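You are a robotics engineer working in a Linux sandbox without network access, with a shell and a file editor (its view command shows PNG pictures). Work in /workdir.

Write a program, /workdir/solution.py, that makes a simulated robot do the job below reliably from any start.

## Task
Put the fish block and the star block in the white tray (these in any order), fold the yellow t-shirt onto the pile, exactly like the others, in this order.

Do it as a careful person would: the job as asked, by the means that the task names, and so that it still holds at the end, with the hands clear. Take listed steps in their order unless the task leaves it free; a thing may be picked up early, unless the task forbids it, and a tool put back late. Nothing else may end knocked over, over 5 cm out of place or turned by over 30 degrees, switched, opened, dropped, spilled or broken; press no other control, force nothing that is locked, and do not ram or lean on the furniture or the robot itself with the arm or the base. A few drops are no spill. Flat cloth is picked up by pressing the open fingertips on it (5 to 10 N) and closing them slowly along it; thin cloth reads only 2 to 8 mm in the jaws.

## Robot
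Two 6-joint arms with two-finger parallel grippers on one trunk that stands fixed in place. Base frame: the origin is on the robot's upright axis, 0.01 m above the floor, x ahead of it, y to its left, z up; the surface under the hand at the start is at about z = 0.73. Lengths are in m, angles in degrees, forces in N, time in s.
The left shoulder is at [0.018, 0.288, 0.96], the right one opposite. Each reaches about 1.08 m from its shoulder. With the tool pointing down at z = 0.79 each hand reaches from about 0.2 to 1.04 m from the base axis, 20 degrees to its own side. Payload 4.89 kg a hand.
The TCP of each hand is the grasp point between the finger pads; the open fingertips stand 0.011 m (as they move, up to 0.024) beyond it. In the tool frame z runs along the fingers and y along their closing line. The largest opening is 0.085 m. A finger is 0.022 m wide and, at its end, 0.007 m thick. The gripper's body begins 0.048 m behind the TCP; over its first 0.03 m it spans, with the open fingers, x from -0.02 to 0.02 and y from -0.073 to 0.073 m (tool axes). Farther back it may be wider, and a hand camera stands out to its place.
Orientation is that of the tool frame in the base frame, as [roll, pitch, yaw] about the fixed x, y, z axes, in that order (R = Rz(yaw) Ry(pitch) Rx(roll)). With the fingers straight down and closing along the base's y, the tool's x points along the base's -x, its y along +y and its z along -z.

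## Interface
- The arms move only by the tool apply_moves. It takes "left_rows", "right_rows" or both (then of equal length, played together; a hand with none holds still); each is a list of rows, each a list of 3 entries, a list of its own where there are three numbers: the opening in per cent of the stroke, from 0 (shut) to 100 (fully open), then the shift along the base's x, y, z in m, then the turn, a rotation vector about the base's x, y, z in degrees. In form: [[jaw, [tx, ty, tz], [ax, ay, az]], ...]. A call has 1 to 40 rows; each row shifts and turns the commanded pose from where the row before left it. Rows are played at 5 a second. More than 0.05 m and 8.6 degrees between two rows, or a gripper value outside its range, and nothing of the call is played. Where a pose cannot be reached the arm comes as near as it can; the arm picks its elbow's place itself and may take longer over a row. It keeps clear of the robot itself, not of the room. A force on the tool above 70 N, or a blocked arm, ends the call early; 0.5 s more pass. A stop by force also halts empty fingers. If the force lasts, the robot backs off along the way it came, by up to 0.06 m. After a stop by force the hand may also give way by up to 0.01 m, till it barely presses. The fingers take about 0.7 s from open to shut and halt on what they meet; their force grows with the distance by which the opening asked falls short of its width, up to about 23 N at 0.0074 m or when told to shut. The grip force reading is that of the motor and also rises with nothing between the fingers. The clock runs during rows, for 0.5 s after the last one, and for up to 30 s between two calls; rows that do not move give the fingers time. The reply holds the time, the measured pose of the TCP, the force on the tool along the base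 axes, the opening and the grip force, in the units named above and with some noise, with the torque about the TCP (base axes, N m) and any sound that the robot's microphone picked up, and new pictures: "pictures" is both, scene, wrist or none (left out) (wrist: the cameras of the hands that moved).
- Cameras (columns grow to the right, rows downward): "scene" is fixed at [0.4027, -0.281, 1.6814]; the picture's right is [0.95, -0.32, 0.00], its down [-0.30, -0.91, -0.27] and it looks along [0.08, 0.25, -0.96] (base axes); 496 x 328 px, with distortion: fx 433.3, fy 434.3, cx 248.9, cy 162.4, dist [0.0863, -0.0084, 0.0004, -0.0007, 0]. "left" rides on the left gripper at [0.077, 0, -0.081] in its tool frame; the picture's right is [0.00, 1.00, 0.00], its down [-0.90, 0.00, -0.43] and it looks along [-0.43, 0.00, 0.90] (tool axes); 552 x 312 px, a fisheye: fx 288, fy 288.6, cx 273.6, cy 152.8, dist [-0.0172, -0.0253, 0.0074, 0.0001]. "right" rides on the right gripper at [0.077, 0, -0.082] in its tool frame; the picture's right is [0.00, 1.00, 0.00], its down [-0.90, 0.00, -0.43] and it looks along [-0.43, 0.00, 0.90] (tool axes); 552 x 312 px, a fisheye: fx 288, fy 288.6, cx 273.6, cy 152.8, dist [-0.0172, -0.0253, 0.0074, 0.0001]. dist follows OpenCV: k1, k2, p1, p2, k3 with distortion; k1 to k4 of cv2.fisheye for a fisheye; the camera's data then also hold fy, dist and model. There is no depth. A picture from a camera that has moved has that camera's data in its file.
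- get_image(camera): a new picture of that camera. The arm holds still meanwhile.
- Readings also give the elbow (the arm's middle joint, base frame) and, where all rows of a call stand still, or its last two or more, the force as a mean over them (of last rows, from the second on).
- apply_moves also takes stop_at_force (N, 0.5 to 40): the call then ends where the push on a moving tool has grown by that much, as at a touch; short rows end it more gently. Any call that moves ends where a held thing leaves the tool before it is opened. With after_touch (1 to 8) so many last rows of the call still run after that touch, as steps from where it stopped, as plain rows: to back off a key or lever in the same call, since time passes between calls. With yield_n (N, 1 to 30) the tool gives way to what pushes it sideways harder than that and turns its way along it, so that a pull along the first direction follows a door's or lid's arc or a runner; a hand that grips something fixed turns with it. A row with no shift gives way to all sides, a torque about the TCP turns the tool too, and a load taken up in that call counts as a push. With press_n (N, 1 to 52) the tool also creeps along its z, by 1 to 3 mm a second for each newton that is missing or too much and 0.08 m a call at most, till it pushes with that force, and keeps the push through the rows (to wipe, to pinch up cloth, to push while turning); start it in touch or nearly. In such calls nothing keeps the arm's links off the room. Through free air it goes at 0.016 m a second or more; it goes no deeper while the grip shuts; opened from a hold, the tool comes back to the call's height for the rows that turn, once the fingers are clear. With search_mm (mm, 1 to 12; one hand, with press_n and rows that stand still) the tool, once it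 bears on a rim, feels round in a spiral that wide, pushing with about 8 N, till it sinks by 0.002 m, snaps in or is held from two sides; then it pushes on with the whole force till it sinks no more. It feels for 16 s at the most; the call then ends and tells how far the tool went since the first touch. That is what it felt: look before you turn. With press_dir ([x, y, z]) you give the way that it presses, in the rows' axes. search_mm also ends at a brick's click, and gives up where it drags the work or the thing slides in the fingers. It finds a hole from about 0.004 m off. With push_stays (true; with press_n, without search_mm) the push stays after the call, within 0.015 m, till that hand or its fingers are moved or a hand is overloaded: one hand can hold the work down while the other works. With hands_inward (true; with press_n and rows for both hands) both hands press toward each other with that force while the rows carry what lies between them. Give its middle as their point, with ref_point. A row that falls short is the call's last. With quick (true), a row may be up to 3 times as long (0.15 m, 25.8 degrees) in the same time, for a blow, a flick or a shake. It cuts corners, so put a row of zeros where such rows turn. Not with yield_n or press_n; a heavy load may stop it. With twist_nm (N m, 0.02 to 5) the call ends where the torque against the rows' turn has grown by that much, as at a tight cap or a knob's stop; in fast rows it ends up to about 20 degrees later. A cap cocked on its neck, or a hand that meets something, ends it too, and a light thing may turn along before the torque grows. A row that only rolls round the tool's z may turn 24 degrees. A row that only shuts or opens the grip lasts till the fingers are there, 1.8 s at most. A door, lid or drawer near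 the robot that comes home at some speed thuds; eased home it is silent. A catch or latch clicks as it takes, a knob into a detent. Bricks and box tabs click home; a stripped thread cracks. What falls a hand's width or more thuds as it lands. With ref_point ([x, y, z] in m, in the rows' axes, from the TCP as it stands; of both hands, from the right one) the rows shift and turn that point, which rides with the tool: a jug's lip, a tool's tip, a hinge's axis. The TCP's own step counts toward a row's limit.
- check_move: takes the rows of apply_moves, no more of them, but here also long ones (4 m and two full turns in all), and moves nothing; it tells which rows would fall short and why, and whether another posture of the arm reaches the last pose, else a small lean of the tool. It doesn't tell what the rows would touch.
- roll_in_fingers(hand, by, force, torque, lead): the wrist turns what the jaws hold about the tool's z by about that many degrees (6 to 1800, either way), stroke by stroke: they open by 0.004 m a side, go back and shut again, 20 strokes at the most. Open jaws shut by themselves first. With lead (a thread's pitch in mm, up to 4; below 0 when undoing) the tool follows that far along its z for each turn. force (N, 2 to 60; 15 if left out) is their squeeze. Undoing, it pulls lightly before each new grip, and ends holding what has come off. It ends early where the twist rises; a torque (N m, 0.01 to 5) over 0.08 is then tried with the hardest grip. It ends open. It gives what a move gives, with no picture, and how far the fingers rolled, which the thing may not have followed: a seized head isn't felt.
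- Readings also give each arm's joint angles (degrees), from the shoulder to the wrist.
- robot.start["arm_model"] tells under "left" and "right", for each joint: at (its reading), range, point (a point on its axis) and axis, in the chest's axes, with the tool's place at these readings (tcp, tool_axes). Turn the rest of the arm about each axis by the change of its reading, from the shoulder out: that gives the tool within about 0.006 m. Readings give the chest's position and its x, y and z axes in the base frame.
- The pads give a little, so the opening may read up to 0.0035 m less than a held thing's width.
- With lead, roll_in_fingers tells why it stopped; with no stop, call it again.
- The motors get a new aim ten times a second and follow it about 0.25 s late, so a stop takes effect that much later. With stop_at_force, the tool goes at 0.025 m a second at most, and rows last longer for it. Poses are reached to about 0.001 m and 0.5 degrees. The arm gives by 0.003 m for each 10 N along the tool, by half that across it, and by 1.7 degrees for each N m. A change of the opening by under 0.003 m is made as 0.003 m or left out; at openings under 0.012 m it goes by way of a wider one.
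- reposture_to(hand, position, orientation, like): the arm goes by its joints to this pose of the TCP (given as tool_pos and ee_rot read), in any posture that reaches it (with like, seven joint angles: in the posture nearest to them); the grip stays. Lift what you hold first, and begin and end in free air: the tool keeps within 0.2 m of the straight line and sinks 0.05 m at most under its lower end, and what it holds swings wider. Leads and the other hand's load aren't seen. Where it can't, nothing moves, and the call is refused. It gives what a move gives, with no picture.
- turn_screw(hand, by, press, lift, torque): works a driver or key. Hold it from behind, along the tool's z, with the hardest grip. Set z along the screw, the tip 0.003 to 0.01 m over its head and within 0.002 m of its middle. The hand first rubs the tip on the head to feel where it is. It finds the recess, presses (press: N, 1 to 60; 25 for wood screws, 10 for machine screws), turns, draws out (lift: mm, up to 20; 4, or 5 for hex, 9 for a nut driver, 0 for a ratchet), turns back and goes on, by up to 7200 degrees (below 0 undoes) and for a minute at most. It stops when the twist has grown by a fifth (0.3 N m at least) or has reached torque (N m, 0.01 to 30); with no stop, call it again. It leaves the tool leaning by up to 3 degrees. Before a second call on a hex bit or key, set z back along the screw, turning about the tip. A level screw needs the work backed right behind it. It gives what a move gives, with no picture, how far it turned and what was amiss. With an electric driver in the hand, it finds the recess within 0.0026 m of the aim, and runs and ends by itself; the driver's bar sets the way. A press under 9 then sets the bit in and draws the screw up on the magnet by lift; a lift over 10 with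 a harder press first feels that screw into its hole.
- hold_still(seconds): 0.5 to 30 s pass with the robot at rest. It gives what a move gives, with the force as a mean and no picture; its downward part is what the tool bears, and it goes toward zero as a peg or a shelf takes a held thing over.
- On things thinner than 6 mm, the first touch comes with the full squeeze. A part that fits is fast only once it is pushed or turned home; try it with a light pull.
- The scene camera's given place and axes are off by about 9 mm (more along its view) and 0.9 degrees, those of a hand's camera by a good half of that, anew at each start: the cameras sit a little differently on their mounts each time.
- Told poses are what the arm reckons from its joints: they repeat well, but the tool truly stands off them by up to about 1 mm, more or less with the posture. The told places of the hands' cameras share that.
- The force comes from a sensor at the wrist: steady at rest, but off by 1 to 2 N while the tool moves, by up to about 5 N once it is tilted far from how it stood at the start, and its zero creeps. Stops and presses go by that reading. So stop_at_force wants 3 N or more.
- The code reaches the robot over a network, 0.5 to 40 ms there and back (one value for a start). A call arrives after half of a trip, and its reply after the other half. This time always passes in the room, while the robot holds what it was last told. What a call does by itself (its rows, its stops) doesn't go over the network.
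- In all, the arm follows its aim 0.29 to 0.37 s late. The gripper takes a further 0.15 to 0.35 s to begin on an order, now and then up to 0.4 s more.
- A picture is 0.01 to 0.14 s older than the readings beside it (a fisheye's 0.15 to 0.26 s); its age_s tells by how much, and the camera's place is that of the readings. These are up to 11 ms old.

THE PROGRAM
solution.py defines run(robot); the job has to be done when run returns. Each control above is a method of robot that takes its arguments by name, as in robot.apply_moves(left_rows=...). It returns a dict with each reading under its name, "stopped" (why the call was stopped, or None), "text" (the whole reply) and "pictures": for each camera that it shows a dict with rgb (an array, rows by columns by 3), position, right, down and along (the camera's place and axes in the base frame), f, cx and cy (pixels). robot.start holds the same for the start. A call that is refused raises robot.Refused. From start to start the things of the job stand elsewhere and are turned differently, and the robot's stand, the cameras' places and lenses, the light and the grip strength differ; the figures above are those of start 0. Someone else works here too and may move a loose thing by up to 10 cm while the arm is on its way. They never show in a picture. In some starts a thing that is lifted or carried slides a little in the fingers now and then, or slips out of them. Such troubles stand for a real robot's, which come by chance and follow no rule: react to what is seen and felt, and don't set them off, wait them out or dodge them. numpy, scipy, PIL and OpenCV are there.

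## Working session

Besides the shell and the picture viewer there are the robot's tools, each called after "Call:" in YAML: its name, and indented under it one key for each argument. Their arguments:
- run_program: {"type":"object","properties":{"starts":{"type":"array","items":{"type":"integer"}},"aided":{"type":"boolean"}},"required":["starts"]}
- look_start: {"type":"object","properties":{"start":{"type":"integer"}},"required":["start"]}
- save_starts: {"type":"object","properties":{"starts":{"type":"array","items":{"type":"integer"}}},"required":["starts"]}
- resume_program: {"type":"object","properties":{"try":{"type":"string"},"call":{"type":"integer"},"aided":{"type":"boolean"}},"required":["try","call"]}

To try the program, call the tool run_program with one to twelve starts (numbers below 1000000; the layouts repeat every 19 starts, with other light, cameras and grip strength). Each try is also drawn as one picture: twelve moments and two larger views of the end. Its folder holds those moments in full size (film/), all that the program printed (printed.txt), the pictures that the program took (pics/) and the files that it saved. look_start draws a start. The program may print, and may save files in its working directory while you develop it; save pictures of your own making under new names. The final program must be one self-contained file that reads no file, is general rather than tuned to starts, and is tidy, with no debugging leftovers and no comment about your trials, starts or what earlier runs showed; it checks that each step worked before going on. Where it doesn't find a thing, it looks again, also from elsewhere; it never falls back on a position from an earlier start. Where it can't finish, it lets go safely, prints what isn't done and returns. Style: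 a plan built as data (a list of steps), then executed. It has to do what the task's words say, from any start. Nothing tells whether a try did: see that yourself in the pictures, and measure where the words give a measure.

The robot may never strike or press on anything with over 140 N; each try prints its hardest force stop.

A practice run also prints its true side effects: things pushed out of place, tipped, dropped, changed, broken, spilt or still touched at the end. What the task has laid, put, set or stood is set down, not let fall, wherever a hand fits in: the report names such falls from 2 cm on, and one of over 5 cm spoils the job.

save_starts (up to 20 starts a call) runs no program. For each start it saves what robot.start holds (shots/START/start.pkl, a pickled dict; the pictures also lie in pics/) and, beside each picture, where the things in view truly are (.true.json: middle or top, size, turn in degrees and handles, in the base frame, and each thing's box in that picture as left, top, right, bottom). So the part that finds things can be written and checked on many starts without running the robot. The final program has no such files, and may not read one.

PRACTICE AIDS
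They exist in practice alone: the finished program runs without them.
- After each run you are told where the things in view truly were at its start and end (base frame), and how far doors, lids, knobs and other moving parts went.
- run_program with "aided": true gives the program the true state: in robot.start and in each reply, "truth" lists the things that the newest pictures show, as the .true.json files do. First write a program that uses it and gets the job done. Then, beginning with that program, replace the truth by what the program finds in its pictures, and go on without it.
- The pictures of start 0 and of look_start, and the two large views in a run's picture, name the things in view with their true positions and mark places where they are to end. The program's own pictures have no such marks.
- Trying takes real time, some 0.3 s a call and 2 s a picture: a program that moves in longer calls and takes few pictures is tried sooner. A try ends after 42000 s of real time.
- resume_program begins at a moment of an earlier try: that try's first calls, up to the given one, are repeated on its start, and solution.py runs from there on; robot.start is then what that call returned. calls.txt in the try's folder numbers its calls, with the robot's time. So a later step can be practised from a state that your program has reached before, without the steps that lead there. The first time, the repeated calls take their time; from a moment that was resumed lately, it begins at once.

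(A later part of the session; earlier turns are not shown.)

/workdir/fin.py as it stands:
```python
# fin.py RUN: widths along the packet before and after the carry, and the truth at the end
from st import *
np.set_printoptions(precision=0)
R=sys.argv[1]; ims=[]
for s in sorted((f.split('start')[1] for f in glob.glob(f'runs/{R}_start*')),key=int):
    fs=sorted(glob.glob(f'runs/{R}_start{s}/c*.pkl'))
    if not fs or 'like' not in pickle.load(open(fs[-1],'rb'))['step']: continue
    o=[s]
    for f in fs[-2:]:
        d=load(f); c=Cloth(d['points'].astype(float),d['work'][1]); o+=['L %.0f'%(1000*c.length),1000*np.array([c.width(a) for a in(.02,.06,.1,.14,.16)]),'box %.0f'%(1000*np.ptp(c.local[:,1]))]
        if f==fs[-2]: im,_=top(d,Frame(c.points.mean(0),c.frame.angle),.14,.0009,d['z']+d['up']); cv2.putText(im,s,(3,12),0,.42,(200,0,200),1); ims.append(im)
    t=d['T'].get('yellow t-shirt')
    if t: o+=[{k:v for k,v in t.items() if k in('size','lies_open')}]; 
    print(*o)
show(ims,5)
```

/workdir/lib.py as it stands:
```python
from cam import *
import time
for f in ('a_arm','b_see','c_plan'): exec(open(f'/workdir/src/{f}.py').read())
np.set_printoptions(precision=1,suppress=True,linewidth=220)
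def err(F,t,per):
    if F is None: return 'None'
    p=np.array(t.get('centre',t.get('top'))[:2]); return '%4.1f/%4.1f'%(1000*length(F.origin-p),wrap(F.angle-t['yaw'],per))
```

```bash
cd /workdir && grep -H "Not done" runs/033_*/printed.txt; grep "INFO edges" runs/033_*/log.txt; python st.py 033 -k 'like the' -c 6 -r .001 -H .15; cp view/z.png view/a.png; python fin.py 033
```

```text
runs/033_start0/log.txt:INFO edges [-9. -2.  6. -4.] print -3
runs/033_start1/log.txt:INFO edges [-5. -1.  1.  5.] print -1
runs/033_start13/log.txt:INFO edges [-13.   3.  14.  -1.] print -8
runs/033_start14/log.txt:INFO edges [-8.  6.  6.  2.] print -10
runs/033_start15/log.txt:INFO edges [-6. -2.  6.  2.] print 1
runs/033_start17/log.txt:INFO edges [-6.  1.  6. -3.] print -12
runs/033_start2/log.txt:INFO edges [-4. 12.  9.  5.] print -0
runs/033_start22/log.txt:INFO edges [-7. -1.  9. -5.] print -4
runs/033_start376/log.txt:INFO edges [-4.  1.  6.  2.] print -7
runs/033_start5/log.txt:INFO edges [-5.  5.  7. -1.] print -8
runs/033_start6/log.txt:INFO edges [-4.  3. 10.  2.] print -10
runs/033_start8/log.txt:INFO edges [-5.  2.  5.  2.] print -4
0 L 160 [172. 166. 166. 167. 147.] box 172 L 189 [169. 164. 171. 171. 168.] box 173 {'lies_open': 0.28}
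1 L 164 [173. 174. 173. 171. 154.] box 176 L 187 [170. 176. 180. 184. 182.] box 184 {'lies_open': 0.28}
2 L 164 [173. 169. 169. 167. 156.] box 173 L 196 [169. 174. 184. 194. 196.] box 198 {'lies_open': 0.3}
5 L 170 [169. 167. 166. 165. 157.] box 171 L 191 [167. 165. 174. 178. 181.] box 184 {'lies_open': 0.28}
6 L 169 [175. 171. 173. 167. 157.] box 176 L 198 [174. 179. 181. 183. 176.] box 185 {'lies_open': 0.28}
8 L 161 [167. 165. 159. 162.  75.] box 170 L 191 [170. 170. 175. 182. 183.] box 184 {'lies_open': 0.29}
13 L 163 [170. 167. 165. 159. 140.] box 171 L 192 [168. 170. 179. 182. 180.] box 182 {'lies_open': 0.29}
14 L 162 [170. 172. 171. 168. 154.] box 175 L 189 [171. 176. 181. 187. 186.] box 188 {'lies_open': 0.3}
15 L 162 [170. 163. 161. 156. 130.] box 170 L 192 [169. 167. 172. 179. 178.] box 180 {'lies_open': 0.29}
17 L 165 [168. 169. 168. 166. 150.] box 171 L 189 [167. 171. 172. 177. 174.] box 178 {'lies_open': 0.27}
22 L 167 [160. 164. 163. 163. 160.] box 165 L 189 [155. 160. 168. 172. 168.] box 173 {'lies_open': 0.26}
376 L 157 [173. 172. 171. 168.  85.] box 175 L 195 [171. 176. 181. 177. 176.] box 184 {'lies_open': 0.29}
```

View /workdir/view/a.png

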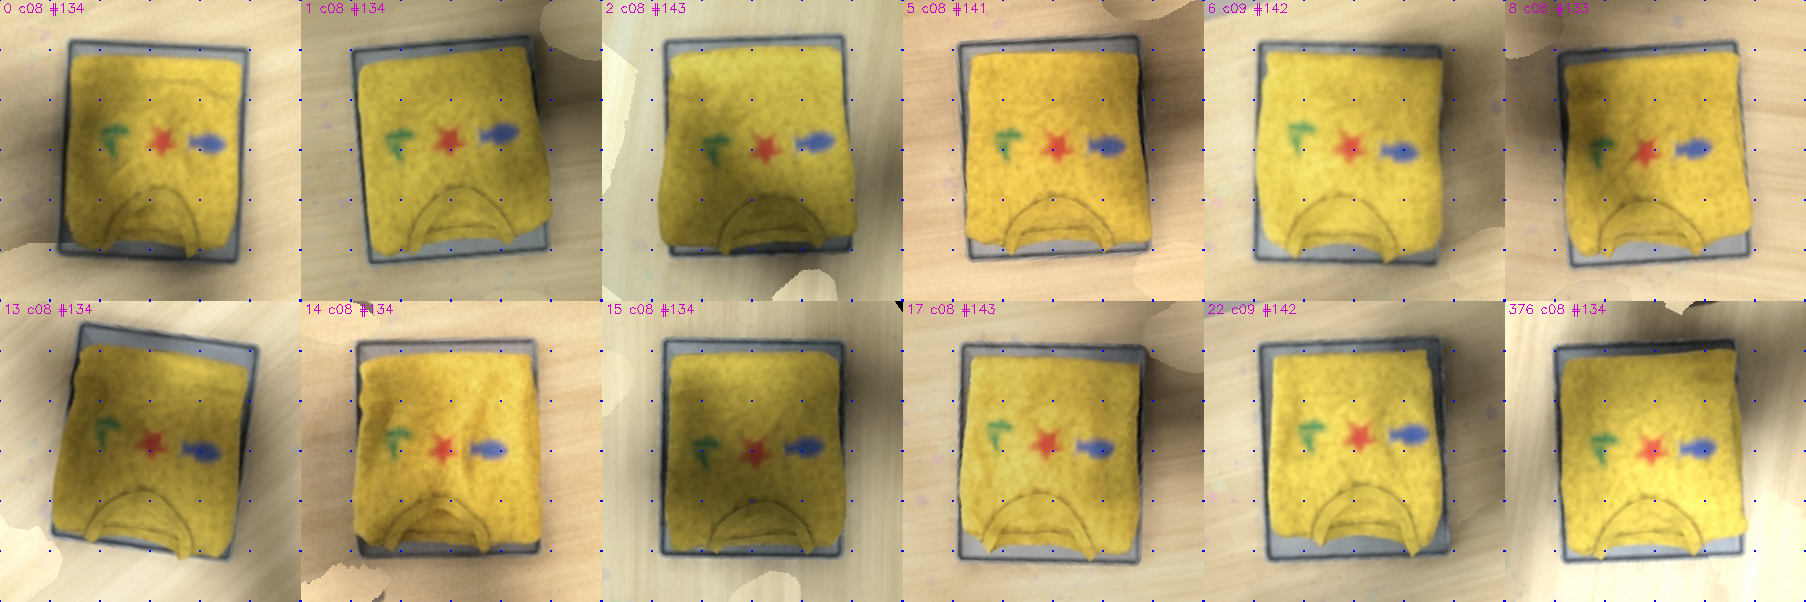

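```bash
cd /workdir && cat lg.sh src/x_dev.py; for s in 0 2 6 8 14 22 376 1 5 13 15 17; do echo "== $s"; awk '/fold the shirt across/{f=1} /slide the pile near/{f=0} f' runs/033_start$s/log.txt | cut -c1-220 | head -7; done
```

```text
#!/bin/bash
# lg.sh RUN starts: compact log of the shirt steps
r=$1; shift
for s in "$@"; do echo "== $s"; sed -n '/INFO work/,$p' runs/${r}_start$s/log.txt | grep -E "INFO|ODD|STEP" | grep -v "changed by as much" | sed -E 's/ cpu [0-9]+//; s/INFO //; s/Workplace\(frame=Frame\(origin=array//; s/np.float64//; s/ w 0\.0/ ./g; s/ tilt /@/g; s/0\./\./g; s/STEP (.*)/\n  [\1]/; s/ the / /g' | cut -c1-190 | tr '\n' ';' | sed 's/;;/\n/g' | grep -vE '^\s*\[[a-z ]*\];?$'; done

# ---- development only
import time, os, pickle
np.set_printoptions(precision=3,suppress=True,linewidth=200)
START=int(os.getcwd().split('start')[-1].split('_')[0]) if 'start' in os.getcwd() else 0
def log(*a):
    with open('log.txt','a') as f: print(*a,file=f)
class Spy:
    def __init__(s,r):
        s.r=r; s.start=r.start; s.Refused=r.Refused; s.T={}; s.n=0; s.note(r.start)
    def note(s,r):
        for t in sorted(r.get('truth',[]) or [],key=lambda t:t.get('centre',[0,0,0])[2]): s.T[t['name']]=t
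    def __getattr__(s,name):
        def call(**k):
            t0=time.time(); r=getattr(s.r,name)(**k); s.n+=1; s.note(r)
            if name=='apply_moves':
                hs=[h for h in HANDS if h+'_rows' in k]
                log(f"#{s.n} t={r['t']:.1f} real {time.time()-t0:.0f}",*[x for x in k if 'rows' not in x],*[f"{h[0]} {np.array(r[h+'_tool_pos'])} F {r[h+'_contact_force']} w {r[h+'_width']}" for h in hs])
                odd=[l[:200] for l in r['text'].split('\n') if not l.startswith(('t:','left_','right_','chest','left joints','right joints','pictures','stops so far'))]
                if odd: log('ODD',odd)
            if name=='get_image': log(f'#{s.n} picture',k['camera'])
            return r
        return call
STEP=['']
def _wrap(cls,name,after):
    f=getattr(cls,name)
    def g(s,*a,**k):
        r=f(s,*a,**k); after(s,r,*a); return r
    setattr(cls,name,g)
def _look(s,r,*a): s.last=r
def _shirt(s,r,*a):
    s.k=getattr(s,'k',0)+1
    pickle.dump(dict(step=STEP[0],views=[(v.picture,v.place,v.axes) for v in s.last],points=r.astype('f4'),z=s.z,up=a[1],T=dict(s.robot.T),n=s.robot.n,mounts=s.mounts,
        work=s.work and (s.work.origin,s.work.angle,0),table=(s.table.normals,s.table.offsets),blocks={n:(b.origin,b.angle) for n,b in s.blocks.items()},
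        trays=[(t.home.origin,t.home.angle,t.frame.origin,t.frame.angle) for t in (s.white,s.stock)]),open('c%02d.pkl'%s.k,'wb'))
_wrap(Job,'look',_look); _wrap(Job,'see_shirt',_shirt)
_wrap(Job,'seek',lambda s,r,w,*a:w.startswith('the front') and (_shirt(s,s.pile.at(r[0]),0,.054),log('INFO edges',(1000*(np.r_[-r[0].min(0),r[0].max(0)]-np.r_[PILE,PILE]/2)).round(),'print %.0f'%wrap(r[1]-s.pile.angle))))
_wrap(Job,'feel_table',lambda s,r:log('INFO z',round(s.z,4),s.robot.T.get('fish block',{}).get('foot_top_z')))
_wrap(Job,'make_room',lambda s,r:log('INFO work',s.work))
_wrap(Job,'see_flat',lambda s,r,*a:log('INFO flat L %.3f A %.3f'%(r.length,r.area),np.array([r.width(a) for a in (.015,.05,.1,.2,.3,.35)]),'ang %.1f'%wrap(r.frame.angle-s.work.angle)))
_wrap(Arms,'pinch',lambda s,r,h,*a:log('INFO pinch',*[f'{k[0]} w {s.width(k)} tilt {length(s.now[k][TILT]):.0f}' for k in h]))
def _step(st):
    f=getattr(Job,st.skill.__name__)
    def g(job,*a):
        STEP[0]=st.what; log('STEP',st.what,'cpu %.0f'%time.process_time()); f(job,*a)
    st.skill=g
for st in PLAN: _step(st)
_run=run
def run(robot): _run(Spy(robot))
== 0
STEP fold the shirt across cpu 17
#104 t=194.7 real 7 quick l [ 0.755 -0.081  0.761] F [1.0, 1.1, 1.3] w 0.0383 r [ 0.8   -0.2    0.765] F [2.0, -0.8, 0.5] w 0.0389
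#105 t=197.7 real 43 press_n l [ 0.754 -0.082  0.758] F [1.9, 1.6, 6.6] w 0.0035 r [ 0.797 -0.2    0.761] F [3.1, -1.5, 5.2] w 0.0029
INFO pinch r w 0.0029 tilt 29 l w 0.0035 tilt 26
#106 t=201.2 real 65 l [ 0.438 -0.198  0.771] F [-0.2, -0.6, 2.1] w 0.0032 r [ 0.485 -0.322  0.771] F [0.3, 1.1, 2.3] w 0.0029
#107 t=203.0 real 42 l [ 0.438 -0.197  0.82 ] F [-0.6, -0.4, -1.6] w 0.0296 r [ 0.485 -0.322  0.823] F [0.1, 0.3, -0.3] w 0.0299
#108 t=205.9 real 11 quick l [0.449 0.399 0.95 ] F [-0.1, -0.5, 0.1] w 0.0296 r [ 0.571 -0.216  1.01 ] F [0.7, -1.1, -0.5] w 0.0853
== 2
STEP fold the shirt across cpu 20
#104 t=187.0 real 6 quick l [0.862 0.016 0.765] F [-0.4, 0.0, 1.6] w 0.0386 r [ 0.816 -0.107  0.765] F [-2.0, -0.3, 0.7] w 0.0382
#105 t=190.3 real 52 press_n l [0.86  0.014 0.759] F [-1.4, -1.9, 7.2] w 0.0039 r [ 0.815 -0.106  0.761] F [-2.7, -0.5, 8.7] w 0.0039
INFO pinch r w 0.0039 tilt 26 l w 0.0039 tilt 10
#106 t=193.7 real 67 l [0.555 0.153 0.773] F [-2.4, -2.4, 2.7] w 0.0039 r [0.499 0.027 0.773] F [2.7, 2.3, 5.1] w 0.0039
#107 t=195.5 real 41 l [0.555 0.153 0.822] F [-2.1, 0.4, -1.2] w 0.03 r [0.5   0.026 0.822] F [0.8, -0.5, 0.1] w 0.03
#108 t=197.9 real 11 quick l [0.638 0.032 1.011] F [0.3, 0.1, 1.0] w 0.085 r [ 0.449 -0.399  0.952] F [0.0, 0.1, 0.0] w 0.03
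== 6
STEP fold the shirt across cpu 20
#112 t=211.2 real 7 quick l [0.584 0.027 0.773] F [-0.1, 0.4, -1.3] w 0.0389 r [ 0.717 -0.01   0.773] F [-0.6, 0.9, 0.8] w 0.0384
#113 t=214.1 real 53 press_n l [0.585 0.025 0.769] F [0.1, 1.2, 8.1] w 0.0028 r [ 0.715 -0.012  0.769] F [-1.3, 1.9, 6.9] w 0.0031
INFO pinch r w 0.0031 tilt 26 l w 0.0028 tilt 26
#114 t=217.6 real 53 l [ 0.486 -0.307  0.783] F [3.5, -0.4, 2.8] w 0.0028 r [ 0.626 -0.344  0.782] F [-1.5, 2.4, 3.4] w 0.0031
#115 t=219.6 real 31 l [ 0.485 -0.305  0.831] F [-0.5, 0.4, 1.1] w 0.03 r [ 0.626 -0.344  0.832] F [1.1, 0.6, -0.2] w 0.0305
#116 t=222.9 real 6 quick l [0.449 0.399 0.961] F [-0.5, -0.1, 0.2] w 0.03 r [ 0.587 -0.202  1.021] F [-0.3, 0.1, 0.3] w 0.0848
== 8
STEP fold the shirt across cpu 20
#103 t=185.2 real 5 quick l [0.536 0.244 0.763] F [0.8, -0.1, -1.5] w 0.0388 r [0.443 0.15  0.763] F [0.6, 1.3, 0.0] w 0.0384
#104 t=188.1 real 41 press_n l [0.537 0.241 0.759] F [0.2, -1.1, 3.8] w 0.0025 r [0.447 0.15  0.758] F [0.0, 2.4, 8.2] w 0.0047
INFO pinch l w 0.0025 tilt 26 r w 0.0047 tilt 26
#105 t=191.5 real 68 l [0.778 0.008 0.771] F [-2.1, 0.5, 5.1] w 0.0025 r [ 0.685 -0.093  0.772] F [-1.4, 1.2, 7.9] w 0.0047
#106 t=193.4 real 39 l [0.777 0.008 0.82 ] F [0.1, 0.1, 1.2] w 0.0296 r [ 0.684 -0.093  0.82 ] F [-0.5, -1.5, 0.0] w 0.03
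#107 t=195.8 real 15 quick l [ 0.679 -0.047  1.009] F [0.2, 0.5, 0.9] w 0.0851 r [ 0.45  -0.465  0.95 ] F [-0.4, 0.2, 0.4] w 0.03
== 14
STEP fold the shirt across cpu 19
#104 t=189.8 real 6 quick l [ 0.776 -0.017  0.763] F [1.6, 1.1, 0.6] w 0.0371 r [ 0.825 -0.139  0.765] F [0.3, 1.2, 1.4] w 0.0382
#105 t=196.2 real 96 press_n l [ 0.775 -0.019  0.761] F [2.4, 1.0, 6.3] w 0.0072 r [ 0.823 -0.139  0.761] F [0.2, 2.5, 7.5] w 0.0036
INFO pinch r w 0.0036 tilt 20 l w 0.0072 tilt 26
#106 t=199.9 real 74 l [ 0.459 -0.146  0.773] F [1.2, -2.3, 3.7] w 0.0036 r [ 0.512 -0.272  0.773] F [0.3, 2.0, 4.3] w 0.0032
#107 t=201.8 real 39 l [ 0.46  -0.145  0.822] F [0.3, -0.2, -1.1] w 0.0295 r [ 0.513 -0.272  0.823] F [0.0, -0.9, -0.1] w 0.0292
#108 t=204.5 real 20 quick l [0.449 0.4   0.952] F [0.5, 0.3, -0.1] w 0.0295 r [ 0.596 -0.158  1.012] F [0.3, 0.5, 0.8] w 0.085
== 22
STEP fold the shirt across cpu 19
#112 t=204.2 real 6 quick l [ 0.546 -0.011  0.766] F [0.3, 2.0, 2.0] w 0.0384 r [ 0.668 -0.05   0.766] F [-0.5, -0.6, -0.4] w 0.0384
#113 t=208.8 real 75 press_n l [ 0.547 -0.015  0.76 ] F [0.7, 3.3, 4.2] w 0.0031 r [ 0.667 -0.053  0.759] F [-0.7, 0.6, 8.7] w 0.0036
INFO pinch r w 0.0036 tilt 26 l w 0.0031 tilt 30
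#114 t=212.2 real 66 l [ 0.44  -0.342  0.774] F [4.0, -0.5, 2.4] w 0.0031 r [ 0.569 -0.383  0.772] F [-2.1, 0.9, 4.1] w 0.0036
#115 t=214.1 real 27 l [ 0.44  -0.342  0.826] F [2.6, -0.4, 0.8] w 0.0293 r [ 0.569 -0.383  0.822] F [0.8, -0.9, -0.2] w 0.0295
#116 t=217.2 real 20 quick l [0.45  0.399 0.954] F [0.5, -1.2, 0.5] w 0.0293 r [ 0.541 -0.241  1.011] F [-0.4, -1.1, 0.2] w 0.0852
== 376
STEP fold the shirt across cpu 23
#104 t=199.8 real 7 quick l [0.707 0.197 0.763] F [0.2, 0.3, -0.6] w 0.0388 r [0.738 0.068 0.764] F [0.0, -1.1, 0.5] w 0.0384
#105 t=202.5 real 41 press_n l [0.704 0.195 0.758] F [1.6, 1.1, 8.5] w 0.0049 r [0.735 0.068 0.758] F [1.2, -0.9, 6.9] w 0.0034
INFO pinch r w 0.0034 tilt 22 l w 0.0049 tilt 26
#106 t=206.1 real 69 l [0.376 0.115 0.771] F [1.5, -0.8, 4.9] w 0.0046 r [ 0.411 -0.019  0.77 ] F [-2.0, 1.8, 5.5] w 0.0034
#107 t=208.0 real 43 l [0.377 0.115 0.819] F [-0.4, 0.0, -0.6] w 0.0296 r [ 0.412 -0.019  0.82 ] F [-2.6, -0.2, 1.3] w 0.0296
#108 t=210.3 real 12 quick l [0.508 0.081 1.008] F [0.4, 0.8, -0.7] w 0.0851 r [ 0.449 -0.4    0.949] F [-0.8, 0.2, 0.6] w 0.0296
== 1
STEP fold the shirt across cpu 15
#104 t=192.7 real 7 quick l [0.606 0.377 0.776] F [-0.2, -0.3, 0.1] w 0.0384 r [0.497 0.302 0.772] F [0.0, 2.5, 0.5] w 0.038
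#105 t=197.4 real 56 press_n l [0.606 0.372 0.768] F [-1.0, 0.6, 5.5] w 0.0023 r [0.5   0.301 0.768] F [-1.5, 2.4, 6.0] w 0.0042
INFO pinch l w 0.0023 tilt 29 r w 0.0042 tilt 26
#106 t=200.9 real 54 l [0.8   0.091 0.781] F [-1.2, -0.6, 1.9] w 0.0023 r [0.688 0.012 0.78 ] F [-1.9, 0.0, 4.7] w 0.0042
#107 t=202.8 real 35 l [0.8   0.092 0.832] F [-1.0, -0.7, -0.4] w 0.0293 r [0.688 0.013 0.83 ] F [-1.3, -0.9, 0.2] w 0.03
#108 t=206.0 real 14 quick l [0.732 0.07  1.019] F [-0.9, -1.0, -0.4] w 0.0847 r [ 0.45 -0.4   0.96] F [-0.1, 0.7, 0.6] w 0.03
== 5
STEP fold the shirt across cpu 22
#111 t=211.6 real 7 quick l [0.482 0.194 0.764] F [-0.2, 0.5, 1.0] w 0.0388 r [0.612 0.178 0.764] F [0.3, -1.1, 1.0] w 0.0372
#112 t=217.7 real 97 press_n l [0.482 0.192 0.759] F [0.5, 1.7, 6.1] w 0.0027 r [0.61  0.176 0.759] F [-0.8, 0.6, 8.0] w 0.0032
INFO pinch r w 0.0032 tilt 20 l w 0.0027 tilt 26
#113 t=221.3 real 63 l [ 0.441 -0.152  0.771] F [1.0, -0.3, 2.0] w 0.0027 r [ 0.581 -0.166  0.771] F [-1.4, 2.5, 4.5] w 0.0032
#114 t=223.2 real 27 l [ 0.441 -0.152  0.821] F [0.2, -1.4, -0.6] w 0.03 r [ 0.58  -0.166  0.822] F [-0.6, 0.6, 0.2] w 0.0304
#115 t=226.2 real 8 quick l [0.449 0.399 0.951] F [0.1, -0.6, -0.3] w 0.03 r [ 0.538 -0.035  1.009] F [0.7, -1.2, 0.5] w 0.0853
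== 13
STEP fold the shirt across cpu 22
#104 t=193.5 real 6 quick l [ 0.793 -0.018  0.77 ] F [1.3, 0.6, -0.7] w 0.0384 r [ 0.804 -0.149  0.768] F [-1.6, 0.2, -0.4] w 0.0388
#105 t=197.8 real 59 press_n l [ 0.79  -0.02   0.763] F [0.5, 2.7, 6.1] w 0.0036 r [ 0.8   -0.148  0.763] F [0.5, 0.1, 7.1] w 0.004
INFO pinch r w 0.004 tilt 26 l w 0.0036 tilt 23
#106 t=201.4 real 78 l [ 0.454 -0.041  0.777] F [0.3, -2.6, 3.0] w 0.0036 r [ 0.462 -0.177  0.776] F [0.9, 3.1, 6.6] w 0.004
#107 t=203.3 real 40 l [ 0.454 -0.041  0.826] F [-0.2, 0.0, 0.3] w 0.0296 r [ 0.463 -0.176  0.825] F [0.5, -0.3, 0.1] w 0.03
#108 t=205.8 real 7 quick l [0.449 0.4   0.956] F [0.9, -0.4, -0.1] w 0.0296 r [ 0.58  -0.1    1.013] F [-0.4, 0.0, -1.2] w 0.0852
== 15
STEP fold the shirt across cpu 19
#104 t=178.0 real 7 quick l [ 0.797 -0.006  0.769] F [0.9, 0.8, 0.6] w 0.0383 r [ 0.729 -0.112  0.77 ] F [-0.1, -1.3, 0.3] w 0.0367
#105 t=183.4 real 84 press_n l [ 0.796 -0.006  0.764] F [0.2, -1.4, 7.5] w 0.004 r [ 0.727 -0.109  0.765] F [-0.1, -0.8, 7.8] w 0.0023
INFO pinch r w 0.0023 tilt 26 l w 0.004 tilt 13
#106 t=186.8 real 65 l [0.521 0.194 0.778] F [-0.3, -1.1, 5.3] w 0.004 r [0.444 0.083 0.778] F [3.5, 2.7, 5.8] w 0.0023
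#107 t=188.6 real 42 l [0.522 0.193 0.826] F [0.0, 0.3, -0.4] w 0.0301 r [0.445 0.082 0.827] F [0.5, 1.3, 0.6] w 0.0295
#108 t=191.0 real 10 quick l [0.586 0.067 1.015] F [0.9, 0.1, 0.4] w 0.0851 r [ 0.45  -0.4    0.957] F [-0.1, 0.1, 0.6] w 0.0295
== 17
STEP fold the shirt across cpu 18
#113 t=203.5 real 6 quick l [0.617 0.336 0.77 ] F [-1.1, -0.2, 0.8] w 0.0384 r [0.5   0.266 0.773] F [-0.8, -0.4, -0.4] w 0.0379
#114 t=208.1 real 59 press_n l [0.618 0.333 0.765] F [-2.5, -0.8, 8.3] w 0.0032 r [0.505 0.265 0.766] F [-1.7, -0.2, 6.9] w 0.0019
INFO pinch l w 0.0032 tilt 26 r w 0.0019 tilt 30
#115 t=211.5 real 62 l [0.791 0.04  0.778] F [-2.2, 1.3, 5.1] w 0.0032 r [ 0.673 -0.034  0.777] F [-0.2, 0.2, 1.8] w 0.0019
#116 t=214.1 real 57 l [0.791 0.041 0.827] F [-0.6, 0.4, -0.4] w 0.0304 r [ 0.672 -0.033  0.828] F [0.1, -0.2, 0.0] w 0.03
#117 t=217.1 real 8 quick l [0.724 0.022 1.017] F [-0.1, 0.6, 0.2] w 0.0852 r [ 0.451 -0.401  0.957] F [-0.2, -0.1, 0.0] w 0.03
```

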